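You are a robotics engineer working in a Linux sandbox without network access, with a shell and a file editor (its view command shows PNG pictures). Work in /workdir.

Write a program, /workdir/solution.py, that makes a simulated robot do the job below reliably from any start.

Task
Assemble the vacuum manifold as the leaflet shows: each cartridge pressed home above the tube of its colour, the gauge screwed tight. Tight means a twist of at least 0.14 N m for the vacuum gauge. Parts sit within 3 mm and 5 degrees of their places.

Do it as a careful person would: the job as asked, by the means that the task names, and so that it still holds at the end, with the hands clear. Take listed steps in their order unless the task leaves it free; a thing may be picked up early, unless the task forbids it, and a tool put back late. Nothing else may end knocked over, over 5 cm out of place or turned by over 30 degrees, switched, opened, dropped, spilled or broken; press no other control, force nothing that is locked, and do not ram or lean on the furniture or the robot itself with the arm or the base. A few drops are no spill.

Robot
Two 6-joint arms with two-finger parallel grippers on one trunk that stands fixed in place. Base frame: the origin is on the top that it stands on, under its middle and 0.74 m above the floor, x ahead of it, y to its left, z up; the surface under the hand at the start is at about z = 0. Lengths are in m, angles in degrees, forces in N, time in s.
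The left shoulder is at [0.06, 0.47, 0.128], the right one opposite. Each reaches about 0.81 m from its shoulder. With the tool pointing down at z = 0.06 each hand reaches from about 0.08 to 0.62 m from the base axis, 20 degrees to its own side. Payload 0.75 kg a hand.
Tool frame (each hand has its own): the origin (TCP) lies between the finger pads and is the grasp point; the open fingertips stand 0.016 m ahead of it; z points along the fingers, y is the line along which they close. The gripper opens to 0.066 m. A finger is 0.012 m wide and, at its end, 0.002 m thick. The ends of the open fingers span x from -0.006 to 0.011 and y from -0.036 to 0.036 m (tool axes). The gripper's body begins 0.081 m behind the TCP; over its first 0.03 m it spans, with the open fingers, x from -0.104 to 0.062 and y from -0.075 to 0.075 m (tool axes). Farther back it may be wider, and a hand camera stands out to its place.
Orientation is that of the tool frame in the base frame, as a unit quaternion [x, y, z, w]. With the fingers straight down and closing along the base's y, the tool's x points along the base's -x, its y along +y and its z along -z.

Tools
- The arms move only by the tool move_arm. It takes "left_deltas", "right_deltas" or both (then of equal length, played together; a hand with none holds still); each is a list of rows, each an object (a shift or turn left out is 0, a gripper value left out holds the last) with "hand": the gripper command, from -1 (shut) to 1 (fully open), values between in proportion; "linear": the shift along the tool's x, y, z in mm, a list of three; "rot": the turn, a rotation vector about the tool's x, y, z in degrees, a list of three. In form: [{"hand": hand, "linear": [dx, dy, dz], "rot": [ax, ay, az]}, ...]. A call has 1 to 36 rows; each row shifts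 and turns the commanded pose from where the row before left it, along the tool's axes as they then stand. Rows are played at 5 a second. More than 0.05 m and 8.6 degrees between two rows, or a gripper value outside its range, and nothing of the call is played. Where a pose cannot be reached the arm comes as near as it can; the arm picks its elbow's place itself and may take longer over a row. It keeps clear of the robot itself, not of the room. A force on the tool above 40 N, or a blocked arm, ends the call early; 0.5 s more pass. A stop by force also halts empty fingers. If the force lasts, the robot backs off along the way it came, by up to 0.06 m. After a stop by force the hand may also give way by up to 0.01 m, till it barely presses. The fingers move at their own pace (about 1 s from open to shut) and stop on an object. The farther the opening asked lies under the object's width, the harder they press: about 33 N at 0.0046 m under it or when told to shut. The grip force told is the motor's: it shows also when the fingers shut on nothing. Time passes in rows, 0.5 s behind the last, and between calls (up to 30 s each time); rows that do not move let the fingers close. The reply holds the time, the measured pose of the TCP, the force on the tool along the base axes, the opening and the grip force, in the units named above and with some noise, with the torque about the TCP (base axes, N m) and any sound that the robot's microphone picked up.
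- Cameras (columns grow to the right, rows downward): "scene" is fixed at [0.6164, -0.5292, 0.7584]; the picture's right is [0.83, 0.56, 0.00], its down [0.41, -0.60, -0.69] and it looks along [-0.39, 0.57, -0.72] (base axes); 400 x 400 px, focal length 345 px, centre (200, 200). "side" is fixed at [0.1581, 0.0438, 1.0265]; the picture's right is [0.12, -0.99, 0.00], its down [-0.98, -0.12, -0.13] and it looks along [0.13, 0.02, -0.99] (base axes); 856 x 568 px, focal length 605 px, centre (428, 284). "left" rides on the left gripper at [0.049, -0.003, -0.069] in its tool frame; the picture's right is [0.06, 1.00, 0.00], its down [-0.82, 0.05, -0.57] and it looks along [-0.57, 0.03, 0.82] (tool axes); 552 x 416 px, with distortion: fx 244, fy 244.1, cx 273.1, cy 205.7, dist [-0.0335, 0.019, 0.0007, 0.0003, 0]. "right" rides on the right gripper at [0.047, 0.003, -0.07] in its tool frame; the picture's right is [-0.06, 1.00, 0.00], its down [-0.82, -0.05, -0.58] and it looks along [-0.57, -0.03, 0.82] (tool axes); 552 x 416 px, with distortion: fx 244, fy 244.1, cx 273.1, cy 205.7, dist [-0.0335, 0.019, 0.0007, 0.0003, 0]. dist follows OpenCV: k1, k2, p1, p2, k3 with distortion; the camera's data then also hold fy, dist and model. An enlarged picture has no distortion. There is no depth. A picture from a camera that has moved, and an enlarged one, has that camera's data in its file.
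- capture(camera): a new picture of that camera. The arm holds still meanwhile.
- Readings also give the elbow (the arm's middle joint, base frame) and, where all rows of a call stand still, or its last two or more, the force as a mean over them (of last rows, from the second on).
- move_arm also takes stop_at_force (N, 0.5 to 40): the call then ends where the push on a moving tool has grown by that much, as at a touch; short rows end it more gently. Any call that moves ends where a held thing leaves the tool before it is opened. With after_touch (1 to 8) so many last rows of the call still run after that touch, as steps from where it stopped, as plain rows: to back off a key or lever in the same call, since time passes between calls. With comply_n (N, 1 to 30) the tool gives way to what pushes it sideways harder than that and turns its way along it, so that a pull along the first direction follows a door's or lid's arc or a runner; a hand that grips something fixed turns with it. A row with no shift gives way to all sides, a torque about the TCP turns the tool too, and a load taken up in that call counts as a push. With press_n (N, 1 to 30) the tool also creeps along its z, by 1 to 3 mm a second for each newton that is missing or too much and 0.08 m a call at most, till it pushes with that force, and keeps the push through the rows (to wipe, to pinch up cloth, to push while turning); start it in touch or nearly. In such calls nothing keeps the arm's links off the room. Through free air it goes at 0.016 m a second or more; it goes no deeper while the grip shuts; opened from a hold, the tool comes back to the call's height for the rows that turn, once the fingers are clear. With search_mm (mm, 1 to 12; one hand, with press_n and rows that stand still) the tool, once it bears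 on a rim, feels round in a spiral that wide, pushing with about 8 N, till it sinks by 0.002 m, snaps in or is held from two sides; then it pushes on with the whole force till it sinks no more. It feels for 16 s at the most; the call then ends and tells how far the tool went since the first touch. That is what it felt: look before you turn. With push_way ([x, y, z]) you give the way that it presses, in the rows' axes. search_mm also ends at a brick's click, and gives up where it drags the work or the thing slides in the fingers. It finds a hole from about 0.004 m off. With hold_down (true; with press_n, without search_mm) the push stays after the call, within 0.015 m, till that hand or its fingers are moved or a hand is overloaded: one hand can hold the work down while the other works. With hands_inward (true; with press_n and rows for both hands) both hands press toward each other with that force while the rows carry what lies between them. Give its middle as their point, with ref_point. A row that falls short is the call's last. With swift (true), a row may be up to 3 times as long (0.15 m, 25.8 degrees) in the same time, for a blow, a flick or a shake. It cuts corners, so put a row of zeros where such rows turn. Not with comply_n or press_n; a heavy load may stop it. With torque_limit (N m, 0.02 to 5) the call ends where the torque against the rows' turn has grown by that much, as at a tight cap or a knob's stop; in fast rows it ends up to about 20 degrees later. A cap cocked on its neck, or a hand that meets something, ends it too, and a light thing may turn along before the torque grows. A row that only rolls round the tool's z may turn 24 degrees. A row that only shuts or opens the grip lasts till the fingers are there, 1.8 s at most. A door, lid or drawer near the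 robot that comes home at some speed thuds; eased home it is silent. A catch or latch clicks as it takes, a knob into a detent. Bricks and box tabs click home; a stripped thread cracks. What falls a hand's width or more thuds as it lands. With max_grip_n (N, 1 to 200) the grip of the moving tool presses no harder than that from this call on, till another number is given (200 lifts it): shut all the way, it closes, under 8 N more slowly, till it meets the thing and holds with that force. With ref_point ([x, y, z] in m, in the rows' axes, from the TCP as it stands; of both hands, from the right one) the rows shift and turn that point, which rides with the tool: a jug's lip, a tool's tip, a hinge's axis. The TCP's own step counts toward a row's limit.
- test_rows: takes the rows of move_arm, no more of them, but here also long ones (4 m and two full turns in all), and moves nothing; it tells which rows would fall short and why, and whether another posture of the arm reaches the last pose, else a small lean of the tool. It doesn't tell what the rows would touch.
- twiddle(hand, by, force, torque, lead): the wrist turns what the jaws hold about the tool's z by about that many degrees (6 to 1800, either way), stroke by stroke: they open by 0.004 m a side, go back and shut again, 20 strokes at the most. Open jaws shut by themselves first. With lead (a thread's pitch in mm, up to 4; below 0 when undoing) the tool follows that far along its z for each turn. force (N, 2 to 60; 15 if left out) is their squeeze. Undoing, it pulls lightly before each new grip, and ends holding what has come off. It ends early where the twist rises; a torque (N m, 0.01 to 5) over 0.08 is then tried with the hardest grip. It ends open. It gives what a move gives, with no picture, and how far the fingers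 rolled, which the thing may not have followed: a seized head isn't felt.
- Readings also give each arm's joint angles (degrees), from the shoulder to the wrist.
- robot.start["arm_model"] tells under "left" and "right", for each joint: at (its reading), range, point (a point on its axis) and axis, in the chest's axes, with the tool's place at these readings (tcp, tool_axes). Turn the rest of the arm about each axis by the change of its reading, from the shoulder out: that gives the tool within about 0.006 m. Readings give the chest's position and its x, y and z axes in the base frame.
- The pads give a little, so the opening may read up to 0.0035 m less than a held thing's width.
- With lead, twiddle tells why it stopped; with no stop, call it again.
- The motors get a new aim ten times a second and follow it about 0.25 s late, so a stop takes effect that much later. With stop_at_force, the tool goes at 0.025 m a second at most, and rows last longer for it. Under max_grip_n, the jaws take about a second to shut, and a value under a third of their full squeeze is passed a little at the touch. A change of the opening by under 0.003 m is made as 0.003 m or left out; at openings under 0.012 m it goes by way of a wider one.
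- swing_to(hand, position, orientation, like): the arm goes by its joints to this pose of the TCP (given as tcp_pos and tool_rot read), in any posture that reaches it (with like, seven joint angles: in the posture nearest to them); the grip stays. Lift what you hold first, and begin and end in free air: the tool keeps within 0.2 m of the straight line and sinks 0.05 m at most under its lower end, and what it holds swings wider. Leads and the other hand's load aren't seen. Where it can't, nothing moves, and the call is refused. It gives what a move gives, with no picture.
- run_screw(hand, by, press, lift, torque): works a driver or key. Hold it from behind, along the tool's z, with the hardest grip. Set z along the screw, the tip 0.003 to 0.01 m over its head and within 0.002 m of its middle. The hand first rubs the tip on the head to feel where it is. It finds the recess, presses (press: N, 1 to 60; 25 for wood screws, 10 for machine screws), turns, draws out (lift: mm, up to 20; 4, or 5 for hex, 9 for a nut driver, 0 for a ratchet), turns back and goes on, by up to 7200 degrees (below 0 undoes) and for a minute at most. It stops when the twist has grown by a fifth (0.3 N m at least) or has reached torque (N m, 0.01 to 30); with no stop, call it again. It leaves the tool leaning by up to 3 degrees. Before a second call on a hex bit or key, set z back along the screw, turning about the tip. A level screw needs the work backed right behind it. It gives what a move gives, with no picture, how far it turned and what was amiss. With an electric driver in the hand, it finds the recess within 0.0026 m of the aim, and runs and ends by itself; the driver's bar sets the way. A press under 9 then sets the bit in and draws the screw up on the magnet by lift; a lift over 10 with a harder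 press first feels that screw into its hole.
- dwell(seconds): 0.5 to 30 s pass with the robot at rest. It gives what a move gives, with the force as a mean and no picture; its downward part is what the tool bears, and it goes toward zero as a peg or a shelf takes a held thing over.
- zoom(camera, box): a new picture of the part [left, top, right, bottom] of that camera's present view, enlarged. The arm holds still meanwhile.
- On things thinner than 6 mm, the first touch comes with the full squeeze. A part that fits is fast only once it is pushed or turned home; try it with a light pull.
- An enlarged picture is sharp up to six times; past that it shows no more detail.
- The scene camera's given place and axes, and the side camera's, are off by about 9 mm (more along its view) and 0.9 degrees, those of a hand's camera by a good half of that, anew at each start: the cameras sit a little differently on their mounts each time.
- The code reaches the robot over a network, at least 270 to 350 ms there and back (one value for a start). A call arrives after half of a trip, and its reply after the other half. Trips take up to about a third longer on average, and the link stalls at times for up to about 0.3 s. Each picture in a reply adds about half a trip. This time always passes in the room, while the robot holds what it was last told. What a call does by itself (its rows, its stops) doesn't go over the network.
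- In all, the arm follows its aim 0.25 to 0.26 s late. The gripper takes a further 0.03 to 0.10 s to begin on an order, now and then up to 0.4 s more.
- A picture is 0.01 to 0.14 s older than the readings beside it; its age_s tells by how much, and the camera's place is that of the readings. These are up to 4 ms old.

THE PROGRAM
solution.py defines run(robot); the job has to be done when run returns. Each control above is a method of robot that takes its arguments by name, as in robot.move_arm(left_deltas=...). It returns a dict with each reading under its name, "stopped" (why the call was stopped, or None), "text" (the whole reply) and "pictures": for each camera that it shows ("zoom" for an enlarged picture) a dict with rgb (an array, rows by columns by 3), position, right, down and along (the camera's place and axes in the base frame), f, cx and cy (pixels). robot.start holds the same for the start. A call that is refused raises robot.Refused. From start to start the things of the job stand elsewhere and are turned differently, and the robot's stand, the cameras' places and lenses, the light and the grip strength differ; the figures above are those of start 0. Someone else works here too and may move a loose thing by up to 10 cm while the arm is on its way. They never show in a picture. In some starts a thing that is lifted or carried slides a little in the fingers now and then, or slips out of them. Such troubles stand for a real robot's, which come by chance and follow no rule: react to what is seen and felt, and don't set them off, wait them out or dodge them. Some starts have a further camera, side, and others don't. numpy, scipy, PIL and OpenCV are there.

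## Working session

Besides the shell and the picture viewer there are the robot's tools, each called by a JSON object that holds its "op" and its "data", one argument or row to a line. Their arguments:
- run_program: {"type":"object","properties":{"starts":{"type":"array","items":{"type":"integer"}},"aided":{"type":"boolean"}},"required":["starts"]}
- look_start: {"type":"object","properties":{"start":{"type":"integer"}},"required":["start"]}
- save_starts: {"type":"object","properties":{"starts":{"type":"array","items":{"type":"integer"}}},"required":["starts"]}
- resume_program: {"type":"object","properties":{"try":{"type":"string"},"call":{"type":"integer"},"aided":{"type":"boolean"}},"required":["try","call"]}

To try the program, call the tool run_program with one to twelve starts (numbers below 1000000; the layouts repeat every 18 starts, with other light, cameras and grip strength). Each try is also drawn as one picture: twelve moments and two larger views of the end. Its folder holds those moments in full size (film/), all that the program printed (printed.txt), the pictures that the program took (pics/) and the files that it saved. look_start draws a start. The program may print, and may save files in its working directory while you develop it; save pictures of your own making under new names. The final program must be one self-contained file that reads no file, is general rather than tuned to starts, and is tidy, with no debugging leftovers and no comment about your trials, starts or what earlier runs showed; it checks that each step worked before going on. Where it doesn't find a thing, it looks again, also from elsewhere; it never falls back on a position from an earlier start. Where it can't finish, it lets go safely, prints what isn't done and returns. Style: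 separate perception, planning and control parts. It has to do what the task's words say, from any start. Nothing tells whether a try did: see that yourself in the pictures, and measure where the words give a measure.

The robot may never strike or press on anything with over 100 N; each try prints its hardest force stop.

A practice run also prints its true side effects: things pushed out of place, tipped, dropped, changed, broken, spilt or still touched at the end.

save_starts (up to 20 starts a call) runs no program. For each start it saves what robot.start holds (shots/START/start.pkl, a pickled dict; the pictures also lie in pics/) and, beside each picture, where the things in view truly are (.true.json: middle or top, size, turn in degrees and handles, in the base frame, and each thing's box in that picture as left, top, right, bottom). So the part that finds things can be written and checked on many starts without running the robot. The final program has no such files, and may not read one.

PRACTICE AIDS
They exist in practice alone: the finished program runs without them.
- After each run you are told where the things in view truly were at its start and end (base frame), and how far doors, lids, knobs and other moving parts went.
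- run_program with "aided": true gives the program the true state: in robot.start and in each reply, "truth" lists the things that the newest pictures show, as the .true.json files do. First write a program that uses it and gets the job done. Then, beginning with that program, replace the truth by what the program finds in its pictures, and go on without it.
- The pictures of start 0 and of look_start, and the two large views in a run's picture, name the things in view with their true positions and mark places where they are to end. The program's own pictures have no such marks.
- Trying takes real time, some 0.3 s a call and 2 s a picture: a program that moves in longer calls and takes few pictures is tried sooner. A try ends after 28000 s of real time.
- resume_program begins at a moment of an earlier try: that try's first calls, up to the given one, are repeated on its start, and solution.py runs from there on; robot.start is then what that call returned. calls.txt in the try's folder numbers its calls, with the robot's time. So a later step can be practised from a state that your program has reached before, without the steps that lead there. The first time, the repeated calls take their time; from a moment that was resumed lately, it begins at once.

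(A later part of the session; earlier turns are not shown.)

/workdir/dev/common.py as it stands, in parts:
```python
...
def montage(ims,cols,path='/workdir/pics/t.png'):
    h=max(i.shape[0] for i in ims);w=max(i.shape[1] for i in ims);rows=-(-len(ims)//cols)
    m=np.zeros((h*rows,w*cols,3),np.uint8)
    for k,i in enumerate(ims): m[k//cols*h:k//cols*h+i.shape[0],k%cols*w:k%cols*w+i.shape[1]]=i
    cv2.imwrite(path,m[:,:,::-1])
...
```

```bash
cd /workdir && cat src/d_world.py src/e_eyes.py
```

```text
# =============================================================================
# Perception, part 2: one estimate of the arms' errors and of all things' places
#
# Whatever is seen hangs on a chain of links from the table, and so does each camera. The
# links' unknowns are fitted to all sightings at once, so every picture also calibrates its arm.
# =============================================================================

def spread_of(shift, angle):
    """Six spreads from a shift in mm and an angle in degrees, each one number or three."""
    return np.r_[np.broadcast_to(shift, 3) * MM, np.broadcast_to(angle, 3) * DEG]


class Unknown:
    """Numbers that are fitted to the pictures, each expected near zero within its spread."""

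    def __init__(self, spread):
        self.spread = np.asarray(spread, float)
        self.value = np.zeros(len(self.spread))


class Placement(Unknown):
    """A pose in a parent's frame that may be off along the parent's axes and about a pivot."""

    def __init__(self, T, spread, pivot=None):
        super().__init__(spread)
        self.T, self.pivot = T, T[:3, 3] if pivot is None else pivot

    def local(self):
        R = rotation(self.value[3:])
        return pose(self.pivot + self.value[:3] + R @ (self.T[:3, 3] - self.pivot), R @ self.T[:3, :3])

    def extend(self, parent, slopes):
        slopes[self] = slope = np.zeros((6, 6))
        slope[:3, :3] = slope[3:, 3:] = parent[:3, :3]
        slope[:3, 3:] = crossing(apply(parent, self.pivot + self.value[:3])) @ parent[:3, :3]
        return parent @ self.local()


class Posture:
    """A hand's arm at one reading of its joints."""

    def __init__(self, hand, reading):
        self.hand, self.reading, self.terms = hand, reading, hand.error_terms(reading)

    def joints(self):
        return self.reading + self.terms @ self.hand.errors.value

    def extend(self, parent, slopes):
        T, axes, points = self.hand.kinematics.chain(self.joints())
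        slopes[self.hand.errors] = np.hstack([np.cross(points, axes), axes]).T @ self.terms
        return T


def follow(chain):
    """The pose at a chain's end, and how each unknown moves it (as a twist about the origin)."""
    T, slopes = np.eye(4), {}
    for link in chain:
        T = link.extend(T, slopes)
    return T, slopes


def relate(viewer, target):
    """A target's pose in a viewer's frame, and how each unknown twists it in its own frame."""
    (A, viewer_slopes), (B, slopes) = viewer, target
    into = np.kron(np.eye(2), B[:3, :3].T)
    into[:3, 3:] = -B[:3, :3].T @ crossing(B[:3, 3])
    return inverse(A) @ B, {unknown: into @ (slopes.get(unknown, 0) - viewer_slopes.get(unknown, 0))
                            for unknown in {**slopes, **viewer_slopes}}


class Hand:
    """What is known of one arm and its hand: the joints' errors, the camera's mount, the present state."""

    def __init__(self, name, start):
        self.name = name
        self.kinematics = Kinematics(start["arm_model"][name], np.array(start["chest position"]))
        self.errors = Unknown(np.array([2, 0.8, 0.8, 3, 2, 2.5, 0.06, 0.06, 0.4, 0.4]) * DEG)
        self.mount = Placement(inverse(tool_pose(start, name)) @ camera_pose(start["pictures"][name]),
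                               spread_of(5, 0.4))
        self.fingers = Placement(np.eye(4), spread_of(0.7, 0.2))
        self.lens = View(start["pictures"][name])
        self.table_rgb = None
        self.gap = start[name + "_finger_gap"]
        self.posture = Posture(self, self.kinematics.solve(tool_pose(start, name)))
        self.wobble = Placement(np.eye(4), WOBBLE)

    def error_terms(self, reading):
        """How the errors turn the joints: an offset for each, and some give under the arm's weight."""
        return np.hstack([np.eye(6), np.diag(self.kinematics.gravity(reading))[:, 1:5]])

    def reading_for(self, joints):
        return joints - self.error_terms(joints) @ self.errors.value

    def chain(self):
        return self.posture, self.wobble

    def joints(self):
        return self.posture.joints()

    def pose(self):
        return self.kinematics.forward(self.joints())

    def spheres(self):
        T, _, joints = self.kinematics.chain(self.joints())
        return np.vstack([arm_spheres(joints), placed_spheres(T, hand_spheres(self.gap))])


WOBBLE = spread_of(0.6, 0.15)


def tool_pose(reply, name):
    return pose(reply[name + "_tcp_pos"], Rotation.from_quat(reply[name + "_tool_rot"]).as_matrix())


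def camera_pose(picture):
    axes = np.column_stack([picture["right"], picture["down"], picture["along"]])
    return pose(picture["position"], Rotation.from_matrix(axes).as_matrix())


class Thing:
    """A thing of the job. Its parent is the table (None), another thing or a hand."""

    def __init__(self, name, shape, rests=(np.eye(4),), is_round=False):
        self.name, self.shape, self.rests, self.is_round = name, shape, rests, is_round
        self.parent = self.placement = None

    def known(self):
        return self.placement is not None and (not isinstance(self.parent, Thing) or self.parent.known())

    def chain(self):
        return (*(self.parent.chain() if self.parent else ()), self.placement)

    def pose(self):
        return (self.parent.pose() if self.parent else np.eye(4)) @ self.placement.local()

    def solids(self):
        return self.shape.placed(self.pose())

    def rides_on(self, other):
        return self is other or isinstance(self.parent, Thing) and self.parent.rides_on(other)

    def put(self, parent, local, spread, pivot=None):
        self.parent, self.placement = parent, Placement(local, spread, pivot)


class Sighting:
    """A fit between two chains. No fit is trusted beyond what the shapes' sizes are good for."""

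    def __init__(self, camera, target, fit):
        self.camera, self.target, self.T = camera, target, fit.T
        soften = np.linalg.inv(np.eye(6) + fit.information * spread_of(0.15, 0.1) ** 2)
        self.information = soften @ fit.information
        self.middle = np.linalg.solve(self.information + np.diag(spread_of(50, 50) ** -2), soften @ fit.pull)

    def miss(self, T):
        return twist_of(inverse(self.T) @ T) - self.middle


class World:
    def __init__(self, hands, things):
        self.hands, self.things = hands, things
        self.sightings, self.columns, self.factor = [], {}, None

    def solids(self, *left_out):
        """The table and all on it, but for these things, what rides on them and what is held."""
        return joined([TABLE_TOP, POLE] + [
            thing.solids() for thing in self.things
            if thing.known() and thing.parent not in self.hands and not any(map(thing.rides_on, left_out))])

    def held_by(self, hand):
        return next((thing for thing in self.things if thing.parent is hand), None)

    def expect(self, camera, target):
        """The pose of one chain's end as seen from another's, and its covariance."""
        T, slopes = relate(follow(camera), follow(target))
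        covariance = np.diag(spread_of(0.05, 0.02) ** 2)
        fitted = np.zeros((6, len(self.factor[0]) if self.factor else 0))
        for unknown, slope in slopes.items():
            slope = slope * unknown.spread
            if unknown in self.columns:
                fitted[:, self.columns[unknown]] = slope
            else:
                covariance += slope @ slope.T
        return T, covariance + (fitted @ cho_solve(self.factor, fitted.T) if self.factor else 0)

    def surprise(self, sighting):
        """How many spreads a sighting lies from what was expected."""
        T, covariance = self.expect(sighting.camera, sighting.target)
        miss, information = sighting.miss(T), sighting.information
        return np.sqrt(abs(miss @ np.linalg.solve(np.eye(6) + information @ covariance, information @ miss)))

    def add(self, sighting):
        self.sightings.append(sighting)
        size = sum(len(unknown.value) for unknown in self.columns)
        for unknown in {**follow(sighting.camera)[1], **follow(sighting.target)[1]}:
            if unknown not in self.columns:
                self.columns[unknown] = np.arange(size, size + len(unknown.value))
                size += len(unknown.value)
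        for attempt in range(5):
            if self.improve(size, trusted=sighting if attempt == 0 else None) < 1 * DEG:
                break

    def improve(self, size, trusted):
        """One Gauss-Newton step, in units of the spreads; sightings that disagree lose weight."""
        normal = np.eye(size)
        pull = -np.concatenate([unknown.value / unknown.spread for unknown in self.columns])
        ends = functools.cache(follow)
        for sighting in self.sightings:
            T, slopes = relate(ends(sighting.camera), ends(sighting.target))
            slope = np.hstack([slope * unknown.spread for unknown, slope in slopes.items()])
            columns = np.concatenate([self.columns[unknown] for unknown in slopes])
            miss = sighting.miss(T)
            weight = 1 if sighting is trusted else 1 / (1 + miss @ sighting.information @ miss / 16)
            weighted = weight * slope.T @ sighting.information
            normal[np.ix_(columns, columns)] += weighted @ slope
            pull[columns] -= weighted @ miss
        self.factor = cho_factor(normal, check_finite=False)
        change, largest = cho_solve(self.factor, pull), 0
        for unknown, columns in self.columns.items():
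            unknown.value = unknown.value + change[columns] * unknown.spread
            largest = max(largest, np.abs(change[columns] * unknown.spread).max())
        return largest


# =============================================================================
# Perception, part 3: taking pictures and finding the things in them
# =============================================================================

class Shot:
    """A hand camera's picture with the chain that the camera hung on."""

    def __init__(self, hand, view):
        self.hand, self.view, self.camera = hand, view, (*hand.chain(), hand.mount)
        self.seen = set()

    def pose(self):
        return follow(self.camera)[0]


class Eyes:
    GOOD_FIT = 0.5

    def __init__(self, robot, world):
        self.robot, self.world, self.rng = robot, world, np.random.default_rng(0)

    def shoot(self, hand, close_on=()):
        """Takes a picture, enlarged around the given things where that pays."""
        window = self.window(hand, close_on) if close_on else None
        if window:
            picture = self.robot.zoom(camera=hand.name, box=window)["pictures"]["zoom"]
        else:
            picture = self.robot.capture(camera=hand.name)["pictures"][hand.name]
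        hand.posture = Posture(hand, hand.kinematics.solve(camera_pose(picture) @ inverse(hand.mount.T)))
        hand.wobble = Placement(np.eye(4), WOBBLE)
        shot = Shot(hand, View(picture))
        self.balance(shot)
        if not window and hand.gap > 0.05 and not self.world.held_by(hand):
            self.see_fingers(shot)
        self.cover_robot(shot.view, hand, shot.pose())
        return shot

    def window(self, hand, things):
        camera = inverse(hand.pose() @ hand.mount.local())
        corners = apply(camera, np.vstack([thing.solids().corners() for thing in things]))
        pixels, size = hand.lens.project(corners), hand.lens.size
        low, high = np.clip(pixels.min(0) - 15, 0, size), np.clip(pixels.max(0) + 15, 0, size)
        finest = hand.lens.focal * 0.25 * MM / np.median(np.linalg.norm(corners, axis=1))
        half = max(*((high - low) / size), finest, 1 / 6) * size / 2
        middle = np.clip((low + high) / 2, half, size - half)
        return np.r_[middle - half, middle + half].astype(int).tolist() if half[0] < 0.4 * size[0] else None

    def balance(self, shot):
        """Judges all colours against the table's, taken from the greenest pixels where it should show."""
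        view, camera, hand = shot.view, shot.pose(), shot.hand
        pixels = (np.mgrid[0.02:1:0.03, 0.02:1:0.03].reshape(2, -1).T * view.size)
        targets = apply(camera, view.rays(pixels))
        reach, index, _ = self.world.solids().cast(camera[:3, 3], targets)
        spots = (camera[:3, 3] + (targets - camera[:3, 3]) * np.minimum(reach, 9)[:, None])[:, :2]
        rgb = view.soft[view.nearest(pixels)] + 1
        rgb = rgb[(index == 0) & ((spots > TABLE_AREA[0]) & (spots < TABLE_AREA[1])).all(1)
                  & (rgb[:, 1] > 0.4 * np.percentile(rgb[:, 1], 80))]
        if len(rgb) > 30 or hand.table_rgb is None:
            greenness = rgb[:, 1] / rgb[:, 0]
            table = np.median(rgb[greenness >= np.percentile(greenness, 70)], 0)
            for _ in range(3):
                alike = (np.abs(colour_features(rgb, table)) < (0.05, 0.08, 0.6)).all(1)
                table = np.median(rgb[alike], 0) if alike.any() else table
            hand.table_rgb = table
        view.classify(hand.table_rgb)

    def cover_robot(self, view, hand, camera):
        for hull in finger_hulls(hand.gap, 1.2 * MM):
            view.cover(apply(inverse(hand.mount.local()), hull))
        for other in self.world.hands:
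            if other is not hand:
                view.cover_spheres(placed_spheres(inverse(camera), other.spheres()))

    def see_fingers(self, shot):
        """The open fingertips show how the camera sits on the hand."""
        chain = (*shot.camera[:2], shot.hand.fingers)
        if sum(sighting.target[-1] is chain[-1] for sighting in self.world.sightings) < 3:
            guess, covariance = self.world.expect(shot.camera, chain)
            fit = fit_shape(shot.view, lambda T: finger_outline(shot.hand.gap, inverse(T)[:3, 3]),
                            guess, covariance, self.rng)
            if fit and fit.quality > 0.7:
                self.world.add(Sighting(shot.camera, chain, fit))

    def outliner(self, view, thing, at):
        """A function that gives the thing's outline for a pose in the camera, were the thing at `at`."""
        here = thing.pose() if thing.known() else None
        others = [self.world.solids(thing).placed(inverse(at))]
        for other in self.world.things:
            if other is not thing and other.known():
                if other.rides_on(thing):
                    others.append(other.solids().placed(inverse(here)))
                elif other.parent in self.world.hands:
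                    others.append(other.solids().placed(inverse(at)))
        return lambda T: outline_of(thing.shape, joined(others), inverse(T)[:3, 3], at[2, :3], 1 / view.focal)

    def track(self, shot, thing):
        """Fits a known thing near where it is expected. True if it is there."""
        if thing not in shot.seen and thing.known():
            guess, covariance = self.world.expect(shot.camera, thing.chain())
            if self.share_in_view(shot, thing, guess) == 0:
                return False
            doubt = np.sqrt(np.trace(covariance[:3, :3]))
            if doubt > 0.012 and thing.parent is None:
                yaws = np.arange(-15, 16, 3) * DEG
                fits = self.fits_on_table(shot, thing, thing.pose(), 0.015 + 2 * doubt, yaws, keep=1)
            else:
                fits = [fit_shape(shot.view, self.outliner(shot.view, thing, thing.pose()),
                                  guess, covariance, self.rng)]
            for fit in fits:
                if fit and fit.quality > self.GOOD_FIT:
                    sighting = Sighting(shot.camera, thing.chain(), fit)
                    if self.world.surprise(sighting) < 6:
                        self.world.add(sighting)
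                        shot.seen.add(thing)
        return thing in shot.seen

    def share_in_view(self, shot, thing, T):
        corners = apply(T, thing.shape[thing.shape.colours != GLASS].corners())
        return (shot.view.shows(shot.view.project(corners)) & (corners[:, 2] > 0.01)).mean()

    def fits_on_table(self, shot, thing, rest, radius, yaws, keep):
        """Fits from the best places of a scan, the best first."""
        camera, fits = shot.pose(), []
        middle = rest[:2, 3]
        for place in scan(shot.view, camera, thing.shape, shifted(rest, -np.r_[middle, 0]), middle, radius, yaws, keep):
            guess, covariance = self.world.expect(shot.camera, (Placement(place, FREE_ON_TABLE),))
            sight, up = unit(inverse(guess)[:3, 3]), place[2, :3]
            pinned = np.zeros((6, 6))
            pinned[:3, :3] = (np.eye(3) - np.outer(sight, sight)) / (3 * MM) ** 2
            pinned[3:, 3:] = np.outer(up, up) / (4 * DEG) ** 2
            fits.append(fit_shape(shot.view, self.outliner(shot.view, thing, place), guess,
                                  np.linalg.inv(np.linalg.inv(covariance) + pinned), self.rng))
        return sorted(filter(None, fits), key=lambda fit: -fit.quality)

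    def discover(self, shot, thing):
        """Searches the whole table for a thing. True if it is found whole and beyond doubt."""
        middle = np.r_[TABLE_AREA.mean(0), 0]
        yaws = np.arange(0, 360, 10 if thing.is_round else 5) * DEG
        for rest in thing.rests:
            fits = self.fits_on_table(shot, thing, shifted(rest, middle), 1.0, yaws, keep=3)
            if not fits or fits[0].quality < self.GOOD_FIT or self.share_in_view(shot, thing, fits[0].T) < 0.8:
                continue
            rivals = [fit for fit in fits if apart(fit.T, fits[0].T)[0] > 0.015 or
                      not thing.is_round and apart(fit.T, fits[0].T)[1] > 20 * DEG]
            if not rivals or rivals[0].quality < fits[0].quality - 0.04:
                thing.put(None, settled(shot.pose() @ fits[0].T, rest), FREE_ON_TABLE)
                self.world.add(Sighting(shot.camera, thing.chain(), fits[0]))
                shot.seen.add(thing)
                return True
        return False


FREE_ON_TABLE = spread_of((100, 100, 0.3), (0.15, 0.15, 30))


def settled(T, rest):
    """The pose nearest to T in which a thing rests on the table in the given way."""
    D = T @ inverse(rest)
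    return flat_pose(*D[:2, 3], np.arctan2(D[1, 0] - D[0, 1], D[0, 0] + D[1, 1])) @ rest
```

```bash
cd /workdir && cat src/f_planning.py src/h_control.py src/i_job.py
```

```text
# =============================================================================
# Planning, part 1: postures, clearance and routes
# =============================================================================

def shortfall(value, good, poor):
    """A cost that is 0 while a value is good and 1 where it has become poor."""
    return max(0.0, (good - value) / (good - poor)) ** 2


def posture_for(hand, T):
    """The joint angles for a tool pose and how awkward they are; (None, inf) if out of reach."""
    q = hand.kinematics.solve(T)
    if q is None:
        return None, np.inf
    reading = q - hand.errors.value[:6]
    room, elbow, wrist = hand.kinematics.room(reading) / DEG, reading[2] / DEG, reading[4] / DEG
    if room < 3 or elbow < 26 or wrist < 12:
        return None, np.inf
    return q, (shortfall(room, 18, 5) + shortfall(elbow, 50, 30) + shortfall(wrist, 32, 15)
               + 0.4 * (q[3] / (90 * DEG)) ** 2 + 0.15 * (q[5] / np.pi) ** 2)


def parked(hand):
    side = np.sign(hand.kinematics.shoulder[1])
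    return hand.kinematics.solve(tool_down(hand.kinematics.shoulder + (0.22, 0.07 * side, 0.16), np.pi))


def surface_spheres(shape):
    """Points along a shape's edges, to stand for it while it is carried."""
    points = shape.edges(np.array([1.0, 0, 0]), 0.012)[0]
    return spheres(points[np.unique((points / 0.008).round(), axis=0, return_index=True)[1]], 0)


def sphere_gap(a, b):
    return (cdist(a[:, :3], b[:, :3]) - a[:, 3:] - b[:, 3]).min()


class Room:
    """The space that one arm has: among the things, beside the other arm, and with what it carries."""

    def __init__(self, world, hand, obstacles, load=None, other_parked=False):
        self.hand, self.obstacles = hand, obstacles[obstacles.halves[:, 2] > 0.1 * MM]
        self.load = np.zeros((0, 4)) if load is None else surface_spheres(load)
        other = next(other for other in world.hands if other is not hand)
        T, _, joints = other.kinematics.chain(parked(other) if other_parked else other.joints())
        self.other = np.vstack([arm_spheres(joints), placed_spheres(T, hand_spheres(FULL_GAP)[::-1][:70])])
        self.bounds = np.column_stack([self.obstacles.frames[:, :3, 3], np.linalg.norm(self.obstacles.halves, axis=1)])

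    def clearance(self, q, gap):
        T, _, joints = self.hand.kinematics.chain(q)
        links = arm_spheres(joints)
        body = placed_spheres(T, np.vstack([self.load, hand_spheres(round(gap, 3))]))
        large = np.vstack([links[4:], body[body[:, 3] > 0]])
        least = min(sphere_gap(np.vstack([large, body[::6]]), self.other) - 0.01,
                    sphere_gap(body[::3], links[:6]), sphere_gap(body[-3:], links[7:11]) + 0.04)
        for balls in (large, body[body[:, 3] == 0]):
            near = (cdist(self.bounds[:, :3], balls[:, :3]) - balls[:, 3]).min(1) - self.bounds[:, 3] < 0.04
            if near.any():
                least = min(least, (self.obstacles[near].distances(balls[:, :3]) - balls[:, 3]).min())
        return min(least, 0.04)

    def route(self, start, goal, gap):
        """A smooth path of joint angles that keeps well clear of everything, or None."""
        ends = [min(self.clearance(q, gap) - 1.5 * MM, 0.02) for q in (start, goal)]
        rng, raised = np.random.default_rng(0), np.array([0, -1, -0.3, 0, 0.6, 0]) * DEG
        bends = [[start + (goal - start) * share + raised * height for share in shares]
                 for height in (0, 8, 16, 28, 45) for shares in ((0.3, 0.7), (0, 1), (0, 0, 1, 1))]
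        bends += [[start + (goal - start) * share + raised * rng.uniform(0, 50) + rng.normal(0, 22 * DEG, 6) * noise
                   for share, noise in ((0, 0.2), (0.3, 1), (0.7, 1), (1, 0.2))] for _ in range(250)]
        for bend in bends:
            path = bezier([start, *bend, goal], 48)
            if self.is_free(path, gap, ends):
                return path
        return None

    def is_free(self, path, gap, ends):
        kinematics, readings = self.hand.kinematics, path[1:-1] - self.hand.errors.value[:6]
        if min(map(kinematics.room, readings)) < 1 * DEG or (readings[:, [2, 4]] < [20 * DEG, 8 * DEG]).any():
            return False
        travel = np.r_[0, np.cumsum(np.linalg.norm(np.diff(path, axis=0) * [0.5, 0.5, 0.4, 0.15, 0.2, 0.08], axis=1))]
        needed = np.minimum(0.02, np.minimum(ends[0] + 0.1 * travel, ends[1] + 0.1 * (travel[-1] - travel)))
        order = sorted(range(1, len(path) - 1), key=lambda i: -(i & -i))
        return all(self.clearance(path[i], gap) >= needed[i] for i in order)


def bezier(points, count):
    shares = np.linspace(0, 1, count)[:, None, None]
    points = np.array(points)[None]
    while points.shape[1] > 1:
        points = points[:, :-1] * (1 - shares) + points[:, 1:] * shares
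    return points[:, 0]


def straight(hand, A, B):
    """The joint angles along a straight line of the tool, or None if part of it is out of reach."""
    count = int(max(np.array(apart(A, B)) / (0.006, 2 * DEG))) + 2
    path = [hand.kinematics.solve(between(A, B, share)) for share in np.linspace(0, 1, count)]
    if any(q is None for q in path) or np.abs(np.diff(path, axis=0)).max() > 25 * DEG:
        return None


def looking_at(hand, spot, distance, bearing, slant, roll=0.0):
    """The tool pose from which the clear part of the picture shows a spot. The line of sight runs
    towards the bearing and slants from straight down; roll turns the hand about that line."""
    T = turn(EZ * bearing) @ turn(-EY * slant) @ turn(EZ * roll) @ tool_down((0, 0, 0), np.pi, -12 * DEG)
    sight = rotation(EZ * bearing) @ rotation(-EY * slant) @ -EZ
    return shifted(T, spot - distance * sight - T[:3, :3] @ hand.mount.T[:3, 3])


# =============================================================================
# Control: moving a soft arm with friction in its joints to where it is meant to be
# =============================================================================

class Trouble(Exception):
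    """A step did not go as planned."""


class Arm:
    STIFFNESS = np.array([43, 215, 190, 10, 37, 10])

    def __init__(self, robot, hand):
        self.robot, self.hand = robot, hand
        self.lead = np.zeros(6)
        self.reply = None

    def call(self, tool, **arguments):
        """Makes a call that moves the arm and takes in its readings."""
        self.reply = reply = getattr(self.robot, tool)(**arguments)
        hand = self.hand
        reading = hand.kinematics.solve(tool_pose(reply, hand.name))
        hand.posture, hand.gap = Posture(hand, reading), reply[hand.name + "_finger_gap"]
        hand.wobble = Placement(np.eye(4), WOBBLE)
        if reply["stopped"]:
            self.lead = -self.friction(reading)[0]
        return reply

    def rows(self, rows, **limits):
        for first in range(0, len(rows), 36):
            if self.call("move_arm", **{self.hand.name + "_deltas": rows[first:first + 36]}, **limits)["stopped"]:
                return False
        return True

    def friction(self, q):
        """The middle and half the width of the band in which each joint's command can lie without moving it."""
        load = self.hand.kinematics.gravity(q)[1]
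        return (np.array([0, -0.12 * load, 0, 0, 0, 0]) * DEG,
                np.array([0.08, 0.1 + 0.075 * abs(load), 0.3, 0.22, 0.24, 0.12]) * DEG)

    def follow(self, path, pace=1.0, gap=None, **limits):
        """Plays a path of joint angles from where the arm is. Each joint's command leads by its
        friction. False if the move was stopped."""
        kinematics, here = self.hand.kinematics, self.hand.posture.reading
        readings = np.array([here] + [self.hand.reading_for(q) for q in self.timed(path, pace)])
        commands = [kinematics.forward(here + self.friction(here)[0] + self.lead)]
        for before, q in zip(readings, readings[1:]):
            middle, width = self.friction(q)
            self.lead = np.clip(self.lead + 8 * (q - before), -width, width)
            commands.append(kinematics.forward(q + middle + self.lead))
        rows = [row for A, B in zip(commands, commands[1:]) for row in rows_between(A, B)]
        if gap is not None:
            rows[0]["hand"] = grip_value(gap)
        return self.rows(rows, **limits)

    def timed(self, path, pace):
        """One posture for each row, easing in and out."""
        poses = [self.hand.kinematics.forward(q) for q in path]
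        lengths = [max(*(np.array(apart(A, B)) / (0.042, 7.5 * DEG)), np.abs(a - b).max() / (9 * DEG), 1e-6)
                   for A, B, a, b in zip(poses, poses[1:], path, path[1:])]
        way = np.r_[0, np.cumsum(lengths)]
        count = int(way[-1] / pace) + 3
        speeds = np.minimum(np.minimum(np.arange(count), np.arange(count)[::-1]) + 1, 3)
        marks = way[-1] * np.cumsum(speeds) / speeds.sum()
        return np.column_stack([np.interp(marks, way, joint) for joint in np.transpose(path)])

    def slide(self, T, pace=0.4, **limits):
        """Moves the tool in a straight line. False if the move was stopped."""
        path = straight(self.hand, self.hand.pose(), T)
        if path is None:
            raise Trouble("the way is out of reach")
        return self.follow(path, pace, **limits)

    def settle(self, T, tolerance=0.6 * MM, tries=3):
        for _ in range(tries):
            distance, angle = apart(self.hand.pose(), T)
            if distance < tolerance and angle < tolerance / 0.1:
                return
            self.slide(T)

    def grip(self, gap):
        self.rows([{"hand": grip_value(gap)}])


def grip_value(gap):
    return float(np.clip(2 * gap / FULL_GAP - 1, -1, 1))


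def rows_between(A, B):
    count = int(max(np.array(apart(A, B)) / (0.048, 8.3 * DEG))) + 1
    poses = [between(A, B, share) for share in np.linspace(0, 1, count + 1)]
    twists = [twist_of(inverse(a) @ b) for a, b in zip(poses, poses[1:])]
    return [{"linear": (twist[:3] / MM).tolist(), "rot": (twist[3:] / DEG).tolist()} for twist in twists]


# =============================================================================
# The job
# =============================================================================

COLOUR_NAMES = {RED: "red", YELLOW: "yellow", BLUE: "blue"}

# Joint angles from which a hand camera overlooks its half of the table, well above all things.
OVERLOOKS = np.array([[25, -19, 87, 32, 75, 108], [-2, -35, 110, 48, 92, 76], [67, -13, 74, -14, 96, 28],
                      [46, -28, 88, -32, 108, -101], [109, -23, 91, -38, 93, -161]]) * DEG
MORE_OVERLOOKS = np.array([[75, -14, 82, -32, 86, -130], [37, -28, 88, 32, 107, 103],
                           [62, -25, 96, 13, 69, 120]]) * DEG
UNSURVEYED = box((60, 900), 650, (0, 110), ANY) + box((430, 900), 450, (0, 265), ANY)


def lying(radius, middle, slope=0.0):
    """A round thing on its side: its axis rises by the slope and is `radius` high at `middle` (mm)."""
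    return pose((0, 0, radius * MM), rotation(EY * (90 - slope) * DEG)) @ pose((0, 0, -middle * MM))


class Job:
    def __init__(self, robot):
        self.tank, self.rack, self.lid = Thing("tank", TANK), Thing("rack", RACK), Thing("lid", LID)
        self.stand, self.leaflet = Thing("stand", STAND), Thing("leaflet", LEAFLET)
        self.gauge = Thing("gauge", GAUGE, [lying(21, 28)], True)
        self.tubes = {colour: Thing(name + " tube", tube_shape(colour), [lying(8, 50)], True)
                      for colour, name in COLOUR_NAMES.items()}
        self.cartridges = {colour: Thing(name + " cartridge", cartridge_shape(colour), [lying(9, 36, 2.6)], True)
                           for colour, name in COLOUR_NAMES.items()}
        self.hands = [Hand(name, robot.start) for name in ("left", "right")]
        self.world = World(self.hands, [self.lid, self.stand, self.rack, self.tank, *self.cartridges.values(),
                                        self.gauge, *self.tubes.values(), self.leaflet])
        self.arms = {hand: Arm(robot, hand) for hand in self.hands}
        self.eyes = Eyes(robot, self.world)
        self.surveyed = False

    def travel(self, hand, goal, gap=None):
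        load = self.world.held_by(hand)
        obstacles = self.world.solids() if self.surveyed else self.world.solids() + UNSURVEYED
        room = Room(self.world, hand, obstacles, load and load.shape.placed(load.placement.local()))
        path = room.route(hand.joints(), goal, max(hand.gap, gap or 0))
        if path is None:
            raise Trouble("no free way for the arm")
        if not self.arms[hand].follow(path, gap=gap):
            raise Trouble("the arm was stopped on its way")

    def survey(self):
        loose = [self.lid, self.stand, self.rack, self.tank, *self.cartridges.values(), self.leaflet]
        shots = []
        self.travel(self.hands[1], parked(self.hands[1]))
        for postures in (OVERLOOKS, MORE_OVERLOOKS):
            for hand in self.hands:
                for posture in postures:
                    self.travel(hand, posture)
                    shots.append(self.eyes.shoot(hand))
                self.travel(hand, parked(hand))
            for wanted in (loose[:4], loose):
                for shot in shots:
                    for thing in wanted:
                        if thing.known():
                            self.eyes.track(shot, thing)
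                    for thing in wanted:
                        if not thing.known():
                            self.eyes.discover(shot, thing)
            if all(thing.known() for thing in loose):
                self.surveyed = True
                return
```

```bash
cd /workdir && cat dev/build.py dev/harness.py dev/main_survey.py dev/common.py
```

```text
import glob,sys
src=''.join(open(f).read() for f in sorted(glob.glob('/workdir/src/*.py')))
open('/workdir/solution.py','w').write(src+''.join('\n\n'+open('/workdir/dev/'+m+'.py').read() for m in sys.argv[1:]))
import pickle, time, traceback
np.set_printoptions(precision=2,suppress=True,linewidth=190)
class Recorder:
    def __init__(self, robot):
        self._r=robot; self.start=robot.start; self.Refused=robot.Refused; self.log=[]; self.notes=[]
    def __getattr__(self, name):
        def f(**kw):
            r=getattr(self._r,name)(**kw)
            c=dict(r); c['pictures']={k:dict(p,rgb=cv2.imencode('.png',p['rgb'])[1]) for k,p in (r.get('pictures') or {}).items()}
            self.log.append((name,kw,c))
            if r.get('stopped'): print('   stopped:',str(r['stopped'])[:150])
            return r
        return f
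    def save(self):
        pickle.dump(dict(start=self.start,log=self.log,notes=self.notes),open('log.pkl','wb'))
_follow=Arm.follow
def _logged(self,path,*a,**k):
    q0=self.hand.posture.reading; ok=_follow(self,path,*a,**k)
    if hasattr(self.robot,'notes'): self.robot.notes.append(('move',self.hand.name,q0,self.hand.reading_for(path[-1]),self.hand.posture.reading,self.lead.copy(),ok))
    return ok
Arm.follow=_logged
def run(robot):
    rec=Recorder(robot)
    try:
        job=Job(rec); shots=[]
        job.travel(job.hands[1], parked(job.hands[1]))
        for hand in job.hands:
            for q in OVERLOOKS:
                job.travel(hand,q); job.eyes.shoot(hand)
            T=hand.pose()
            for d in ([0,0,-20],[0,0,-10],[3,0,-5],[0,2,0],[-1,-1,1]):
                T=shifted(T,np.array(d)*MM); job.arms[hand].slide(T); print((hand.pose()[:3,3]-T[:3,3])/MM)
            job.travel(hand,parked(hand))
    except Exception: traceback.print_exc()
    rec.save()
import sys, pickle, json, glob, time, os
for _f in sorted(glob.glob('/workdir/src/*.py')): exec(compile(open(_f).read(),_f,'exec'))
np.set_printoptions(precision=2,suppress=True,linewidth=190)
def load_start(s): return pickle.load(open(f'/workdir/shots/{s}/start.pkl','rb'))
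def truth(s):
    d={}
    for f in glob.glob(f'/workdir/shots/{s}/pics/*.true.json'):
        for t in json.load(open(f))['things']: d[t['name']]=t
    return d
def montage(ims,cols,path='/workdir/pics/t.png'):
    h=max(i.shape[0] for i in ims);w=max(i.shape[1] for i in ims);rows=-(-len(ims)//cols)
    m=np.zeros((h*rows,w*cols,3),np.uint8)
    for k,i in enumerate(ims): m[k//cols*h:k//cols*h+i.shape[0],k%cols*w:k%cols*w+i.shape[1]]=i
    cv2.imwrite(path,m[:,:,::-1])
def cam_pose(p):
    u,_,vt=np.linalg.svd(np.column_stack([p['right'],p['down'],p['along']])); return pose(p['position'],u@vt)
def dots(im,px,col,k=1,r=0.8):
    for p in px:
        if np.abs(p).max()<5000: cv2.circle(im,tuple((((p+.5)*k-.5)*16).astype(int).tolist()),int(16*r),col,-1,cv2.LINE_AA,4)
```

{"op": "run_program", "data": {
  "starts": [0,8,12,15,17,14],
  "aided": true
}}

```text
start 0: the program ran to its end; ended at 83 s after 35 calls; force stops 0; side effects: none; picture: runs/008_start0/film.png
truly, at the start (base frame, m): manifold tank middle [0.391, 0.036, 0.053], turned 95.0 degrees; collection rack middle [0.508, 0.219, 0.042], turned 94.0 degrees; manifold lid middle [0.276, 0.257, 0.016], turned -95.0 degrees; red collection tube middle [0.287, -0.218, 0.042], turned -84.0 degrees; yellow collection tube middle [0.292, -0.268, 0.042], turned -84.0 degrees; blue collection tube middle [0.282, -0.168, 0.042], turned -84.0 degrees; vacuum gauge middle [0.327, -0.32, 0.04], turned -84.0 degrees; red cartridge middle [0.285, -0.063, 0.009], turned 41.0 degrees; yellow cartridge middle [0.273, 0.076, 0.008], turned 50.0 degrees; blue cartridge middle [0.473, -0.055, 0.009], turned 89.0 degrees; cartridge stand middle [0.32, -0.245, 0.016], turned -84.0 degrees; leaflet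 middle [0.659, 0.108, 0.133], turned -92.0 degrees
truly, at the end (base frame, m): manifold tank middle [0.391, 0.036, 0.053], turned 95.0 degrees; collection rack middle [0.508, 0.219, 0.042], turned 94.0 degrees; manifold lid middle [0.276, 0.257, 0.016], turned -95.0 degrees; red collection tube middle [0.287, -0.218, 0.042], turned -84.0 degrees; yellow collection tube middle [0.292, -0.268, 0.042], turned -84.0 degrees; blue collection tube middle [0.282, -0.168, 0.042], turned -84.0 degrees; vacuum gauge middle [0.327, -0.32, 0.04], turned -84.0 degrees; red cartridge middle [0.285, -0.063, 0.009], turned 41.0 degrees; yellow cartridge middle [0.273, 0.076, 0.008], turned 50.0 degrees; blue cartridge middle [0.473, -0.055, 0.009], turned 89.0 degrees; cartridge stand middle [0.32, -0.245, 0.016], turned -84.0 degrees; top plate middle [0.325, 0.865, 0.014], turned -84.0 degrees; glassware stand middle [0.215, -0.88, 0.017], turned -90.0 degrees
[-3.27  1.63 -1.69]
[ 0.13 -1.07  1.01]
[-0.77  0.53 -0.69]
[ 0.43 -0.17  0.21]
[1.43 1.13 0.21]
[-1.42  2.47 -1.32]
[ 0.98 -0.13 -0.42]
[-0.12 -0.13  0.28]
[ 1.18 -1.43  0.48]
[-1.02  0.17 -1.12]

start 8: the program ran to its end; ended at 82 s after 35 calls; force stops 0; side effects: none; picture: runs/008_start8/film.png
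truly, at the start (base frame, m): manifold tank middle [0.328, 0.063, 0.053], turned 94.0 degrees; collection rack middle [0.448, 0.372, 0.042], turned -101.0 degrees; manifold lid middle [0.076, 0.207, 0.016], turned -120.0 degrees; red collection tube middle [0.223, -0.18, 0.042], turned -94.0 degrees; yellow collection tube middle [0.22, -0.23, 0.042], turned -94.0 degrees; blue collection tube middle [0.226, -0.13, 0.042], turned -94.0 degrees; vacuum gauge middle [0.246, -0.287, 0.04], turned -94.0 degrees; red cartridge middle [0.444, 0.075, 0.009], turned 96.0 degrees; yellow cartridge middle [0.449, -0.258, 0.009], turned -170.0 degrees; blue cartridge middle [0.384, -0.156, 0.009], turned -50.0 degrees; cartridge stand middle [0.251, -0.212, 0.016], turned -94.0 degrees; leaflet middle [0.602, 0.009, 0.133], turned -90.0 degrees
truly, at the end (base frame, m): manifold tank middle [0.328, 0.063, 0.053], turned 94.0 degrees; collection rack middle [0.448, 0.372, 0.042], turned -101.0 degrees; manifold lid middle [0.076, 0.207, 0.016], turned -120.0 degrees; red collection tube middle [0.223, -0.18, 0.042], turned -94.0 degrees; yellow collection tube middle [0.22, -0.23, 0.042], turned -94.0 degrees; blue collection tube middle [0.226, -0.13, 0.042], turned -94.0 degrees; vacuum gauge middle [0.246, -0.287, 0.04], turned -94.0 degrees; red cartridge middle [0.444, 0.075, 0.009], turned 96.0 degrees; yellow cartridge middle [0.449, -0.258, 0.009], turned -170.0 degrees; blue cartridge middle [0.384, -0.156, 0.009], turned -50.0 degrees; glassware stand middle [0.165, -0.83, 0.017], turned -90.0 degrees; cartridge stand middle [0.251, -0.212, 0.016], turned -94.0 degrees
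[-1.11  0.45 -0.33]
[1.29 0.15 0.97]
[-0.91 -0.45 -1.33]
[ 0.39  0.25 -1.13]
[1.09 1.15 0.47]
[-0.5   2.42 -0.12]
[ 0.6   1.02 -0.02]
[-0.1  -0.38 -0.32]
[ 0.1  -0.88 -0.22]
[ 1.6   0.72 -0.42]

start 12: the program ran to its end; ended at 81 s after 35 calls; force stops 0; side effects: none; picture: runs/008_start12/film.png
truly, at the start (base frame, m): manifold tank middle [0.326, -0.07, 0.053], turned -78.0 degrees; collection rack middle [0.466, 0.041, 0.042], turned 102.0 degrees; manifold lid middle [0.241, 0.242, 0.016], turned 158.0 degrees; red collection tube middle [0.393, -0.332, 0.042], turned -77.0 degrees; yellow collection tube middle [0.404, -0.381, 0.042], turned -77.0 degrees; blue collection tube middle [0.381, -0.283, 0.042], turned -77.0 degrees; vacuum gauge middle [0.446, -0.428, 0.04], turned -77.0 degrees; red cartridge middle [0.49, -0.116, 0.008], turned -115.0 degrees; yellow cartridge middle [0.176, -0.09, 0.009], turned 145.0 degrees; blue cartridge middle [0.209, -0.202, 0.009], turned -122.0 degrees; cartridge stand middle [0.429, -0.355, 0.016], turned -77.0 degrees; top plate middle [0.325, 0.765, 0.014], turned -84.0 degrees
truly, at the end (base frame, m): manifold tank middle [0.326, -0.07, 0.053], turned -78.0 degrees; collection rack middle [0.466, 0.041, 0.042], turned 102.0 degrees; manifold lid middle [0.241, 0.242, 0.016], turned 158.0 degrees; red collection tube middle [0.393, -0.332, 0.042], turned -77.0 degrees; yellow collection tube middle [0.404, -0.381, 0.042], turned -77.0 degrees; blue collection tube middle [0.381, -0.283, 0.042], turned -77.0 degrees; vacuum gauge middle [0.446, -0.428, 0.04], turned -77.0 degrees; red cartridge middle [0.49, -0.116, 0.008], turned -115.0 degrees; yellow cartridge middle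 [0.176, -0.09, 0.009], turned 145.0 degrees; blue cartridge middle [0.209, -0.202, 0.009], turned -122.0 degrees; cartridge stand middle [0.429, -0.355, 0.016], turned -77.0 degrees; top plate middle [0.325, 0.765, 0.014], turned -84.0 degrees; green chloride ball middle [0.315, 0.862, 0.034], turned -90.0 degrees; purple sodium ball middle [0.375, 0.862, 0.034], turned -90.0 degrees
[-1.29  0.85 -0.97]
[-0.09 -0.35 -0.77]
[ 0.01  0.85 -0.27]
[ 1.31  0.65 -0.27]
[ 0.01 -0.65  0.53]
[0.21 1.35 1.32]
[-0.09  0.85 -0.58]
[-1.09  0.25  0.32]
[ 0.81 -0.25  0.62]
[ 0.41 -0.65  0.02]

start 15: the program ran to its end; ended at 81 s after 35 calls; force stops 0; side effects: none; picture: runs/008_start15/film.png
truly, at the start (base frame, m): manifold tank middle [0.376, 0.143, 0.053], turned -124.0 degrees; collection rack middle [0.299, 0.437, 0.042], turned -54.0 degrees; manifold lid middle [0.152, 0.218, 0.016], turned -109.0 degrees; red collection tube middle [0.225, -0.203, 0.042], turned -97.0 degrees; yellow collection tube middle [0.219, -0.253, 0.042], turned -97.0 degrees; blue collection tube middle [0.232, -0.154, 0.042], turned -97.0 degrees; vacuum gauge middle [0.242, -0.311, 0.04], turned -97.0 degrees; red cartridge middle [0.314, -0.081, 0.009], turned -21.0 degrees; yellow cartridge middle [0.215, -0.093, 0.009], turned -120.0 degrees; blue cartridge middle [0.275, -0.025, 0.008], turned -83.0 degrees; cartridge stand middle [0.251, -0.237, 0.016], turned -97.0 degrees; leaflet middle [0.628, 0.014, 0.133], turned -92.0 degrees
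truly, at the end (base frame, m): manifold tank middle [0.376, 0.143, 0.053], turned -124.0 degrees; collection rack middle [0.299, 0.437, 0.042], turned -54.0 degrees; manifold lid middle [0.152, 0.218, 0.016], turned -109.0 degrees; red collection tube middle [0.225, -0.203, 0.042], turned -97.0 degrees; yellow collection tube middle [0.219, -0.253, 0.042], turned -97.0 degrees; blue collection tube middle [0.232, -0.154, 0.042], turned -97.0 degrees; vacuum gauge middle [0.242, -0.311, 0.04], turned -97.0 degrees; red cartridge middle [0.314, -0.081, 0.009], turned -21.0 degrees; yellow cartridge middle [0.215, -0.093, 0.009], turned -120.0 degrees; blue cartridge middle [0.275, -0.025, 0.008], turned -83.0 degrees; cartridge stand middle [0.251, -0.237, 0.016], turned -97.0 degrees; glassware stand middle [0.165, -0.83, 0.017], turned -90.0 degrees
[-3.72 -2.59 -1.94]
[0.38 0.51 0.66]
[-1.12  0.01 -0.14]
[0.48 0.11 0.36]
[ 1.08  1.11 -0.94]
[-2.75  1.99  0.4 ]
[ 1.15 -0.61  0.6 ]
[-0.35 -0.21 -0.8 ]
[ 0.55 -1.41 -0.2 ]
[ 0.15  0.79 -0.9 ]

start 17: the program ran to its end; ended at 81 s after 35 calls; force stops 0; side effects: none; picture: runs/008_start17/film.png
truly, at the start (base frame, m): manifold tank middle [0.284, 0.045, 0.053], turned -88.0 degrees; collection rack middle [0.154, 0.231, 0.042], turned 6.0 degrees; manifold lid middle [0.144, 0.061, 0.016], turned 89.0 degrees; red collection tube middle [0.267, -0.211, 0.042], turned -89.0 degrees; yellow collection tube middle [0.268, -0.261, 0.042], turned -89.0 degrees; blue collection tube middle [0.266, -0.161, 0.042], turned -89.0 degrees; vacuum gauge middle [0.298, -0.316, 0.04], turned -89.0 degrees; red cartridge middle [0.148, -0.15, 0.009], turned -130.0 degrees; yellow cartridge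 middle [0.429, 0.054, 0.009], turned -2.0 degrees; blue cartridge middle [0.416, 0.169, 0.009], turned 69.0 degrees; cartridge stand middle [0.297, -0.241, 0.016], turned -89.0 degrees; leaflet middle [0.587, 0.184, 0.133], turned -88.0 degrees
truly, at the end (base frame, m): manifold tank middle [0.284, 0.045, 0.053], turned -88.0 degrees; collection rack middle [0.154, 0.231, 0.042], turned 6.0 degrees; manifold lid middle [0.144, 0.061, 0.016], turned 89.0 degrees; red collection tube middle [0.267, -0.211, 0.042], turned -89.0 degrees; yellow collection tube middle [0.268, -0.261, 0.042], turned -89.0 degrees; blue collection tube middle [0.266, -0.161, 0.042], turned -89.0 degrees; vacuum gauge middle [0.298, -0.316, 0.04], turned -89.0 degrees; red cartridge middle [0.148, -0.15, 0.009], turned -130.0 degrees; yellow cartridge middle [0.429, 0.054, 0.009], turned -2.0 degrees; blue cartridge middle [0.416, 0.169, 0.009], turned 69.0 degrees; cartridge stand middle [0.297, -0.241, 0.016], turned -89.0 degrees; glassware stand middle [0.165, -0.83, 0.017], turned -90.0 degrees
[-1.36 -3.02 -0.87]
[ 1.04 -0.12  0.63]
[-0.16  0.38 -1.07]
[0.64 2.18 0.13]
[ 0.64  0.38 -0.37]
[-0.09  1.5  -1.03]
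[ 0.31 -0.4   1.07]
[-1.29 -0.5  -0.63]
[ 0.01 -0.6  -0.03]
[ 1.11  0.1  -0.33]

start 14: the program ran to its end; ended at 83 s after 35 calls; force stops 0; side effects: none; picture: runs/008_start14/film.png
truly, at the start (base frame, m): manifold tank middle [0.354, -0.006, 0.053], turned 13.0 degrees; collection rack middle [0.417, 0.225, 0.042], turned 71.0 degrees; manifold lid middle [0.047, 0.261, 0.016], turned 118.0 degrees; red collection tube middle [0.181, -0.218, 0.042], turned -76.0 degrees; yellow collection tube middle [0.193, -0.266, 0.042], turned -76.0 degrees; blue collection tube middle [0.169, -0.169, 0.042], turned -76.0 degrees; vacuum gauge middle [0.235, -0.313, 0.04], turned -76.0 degrees; red cartridge middle [0.349, -0.139, 0.009], turned -80.0 degrees; yellow cartridge middle [0.308, 0.195, 0.009], turned -18.0 degrees; blue cartridge middle [0.365, -0.307, 0.009], turned -95.0 degrees; cartridge stand middle [0.217, -0.24, 0.016], turned -76.0 degrees; leaflet middle [0.615, 0.065, 0.133], turned -94.0 degrees
truly, at the end (base frame, m): manifold tank middle [0.354, -0.006, 0.053], turned 13.0 degrees; collection rack middle [0.417, 0.225, 0.042], turned 71.0 degrees; manifold lid middle [0.047, 0.261, 0.016], turned 118.0 degrees; red collection tube middle [0.181, -0.218, 0.042], turned -76.0 degrees; yellow collection tube middle [0.193, -0.266, 0.042], turned -76.0 degrees; blue collection tube middle [0.169, -0.169, 0.042], turned -76.0 degrees; vacuum gauge middle [0.235, -0.313, 0.04], turned -76.0 degrees; red cartridge middle [0.349, -0.139, 0.009], turned -80.0 degrees; yellow cartridge middle [0.308, 0.195, 0.009], turned -18.0 degrees; blue cartridge middle [0.365, -0.307, 0.009], turned -95.0 degrees; cartridge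 stand middle [0.217, -0.24, 0.016], turned -76.0 degrees; glassware stand middle [0.165, -0.83, 0.017], turned -90.0 degrees
[-1.32  2.37 -0.11]
[-0.52  0.07  2.39]
[-0.62 -0.53 -2.61]
[ 0.68  0.67 -1.51]
[1.68 0.17 1.99]
[-2.45  2.84  0.93]
[-0.65  0.94  0.13]
[-0.85  0.04 -0.57]
[ 0.35 -1.36  0.23]
[ 2.25 -1.06  0.73]
```

```bash
cd /workdir && cat > dev/replay.py <<'EOF'
exec(open('/workdir/dev/common.py').read())
def load_log(path):
    d=pickle.load(open(path+'/log.pkl','rb'))
    for name,kw,r in d['log']:
        for p in r['pictures'].values():
            if p['rgb'].ndim<3: p['rgb']=cv2.imdecode(p['rgb'],cv2.IMREAD_UNCHANGED)
    return d
def pics_of(d):
    return [(i,name,kw,r,list(r['pictures'].values())[0]) for i,(name,kw,r) in enumerate(d['log']) if r['pictures']]
EOF
cat > dev/u1.py <<'EOF'
exec(open('/workdir/dev/replay.py').read())
d=load_log(sys.argv[1]); P=pics_of(d)
print(P[0][3].keys()); print(P[0][3].get('truth'))
montage([p[4]['rgb'] for p in P],3)
EOF
python3 dev/u1.py runs/008_start0
```

```text
dict_keys(['stopped', 'text', 'taken', 'truth', 'pictures'])
[{'name': 'manifold tank', 'centre': [0.391, 0.036, 0.053], 'size': [0.238, 0.084, 0.106], 'yaw': 95.0, 'tilt': 0, 'foot_top_z': [0.0, 0.106]}, {'name': 'collection rack', 'centre': [0.508, 0.219, 0.042], 'size': [0.185, 0.043, 0.083], 'yaw': 94.0, 'tilt': 0, 'foot_top_z': [0.0, 0.083]}, {'name': 'manifold lid', 'centre': [0.276, 0.257, 0.016], 'size': [0.2, 0.058, 0.032], 'yaw': -95.0, 'tilt': 0, 'foot_top_z': [0.0, 0.032]}, {'name': 'red collection tube', 'centre': [0.287, -0.218, 0.042], 'size': [0.016, 0.016, 0.075], 'yaw': -84.0, 'tilt': 0, 'foot_top_z': [0.004, 0.079]}, {'name': 'yellow collection tube', 'centre': [0.292, -0.268, 0.042], 'size': [0.016, 0.016, 0.075], 'yaw': -84.0, 'tilt':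 0, 'foot_top_z': [0.004, 0.079]}, {'name': 'blue collection tube', 'centre': [0.282, -0.168, 0.042], 'size': [0.016, 0.016, 0.075], 'yaw': -84.0, 'tilt': 0, 'foot_top_z': [0.004, 0.079]}, {'name': 'vacuum gauge', 'centre': [0.327, -0.32, 0.04], 'size': [0.042, 0.042, 0.038], 'yaw': -84.0, 'tilt': 0, 'foot_top_z': [0.021, 0.059]}, {'name': 'red cartridge', 'centre': [0.285, -0.063, 0.009], 'size': [0.021, 0.021, 0.071], 'yaw': 41.0, 'tilt': 87, 'foot_top_z': [-0.003, 0.021]}, {'name': 'yellow cartridge', 'centre': [0.273, 0.076, 0.008], 'size': [0.021, 0.021, 0.071], 'yaw': 50.0, 'tilt': 88, 'foot_top_z': [-0.007, 0.024]}, {'name': 'blue cartridge', 'centre': [0.473, -0.055, 0.009], 'size': [0.021, 0.021, 0.071], 'yaw': 89.0, 'tilt': 87, 'foot_top_z': [-0.003, 0.021]}, {'name': 'cartridge stand', 'centre': [0.32, -0.245, 0.016], 'size': [0.22, 0.11, 0.032], 'yaw': -84.0, 'tilt': 0, 'foot_top_z': [0.0, 0.032]}]
```

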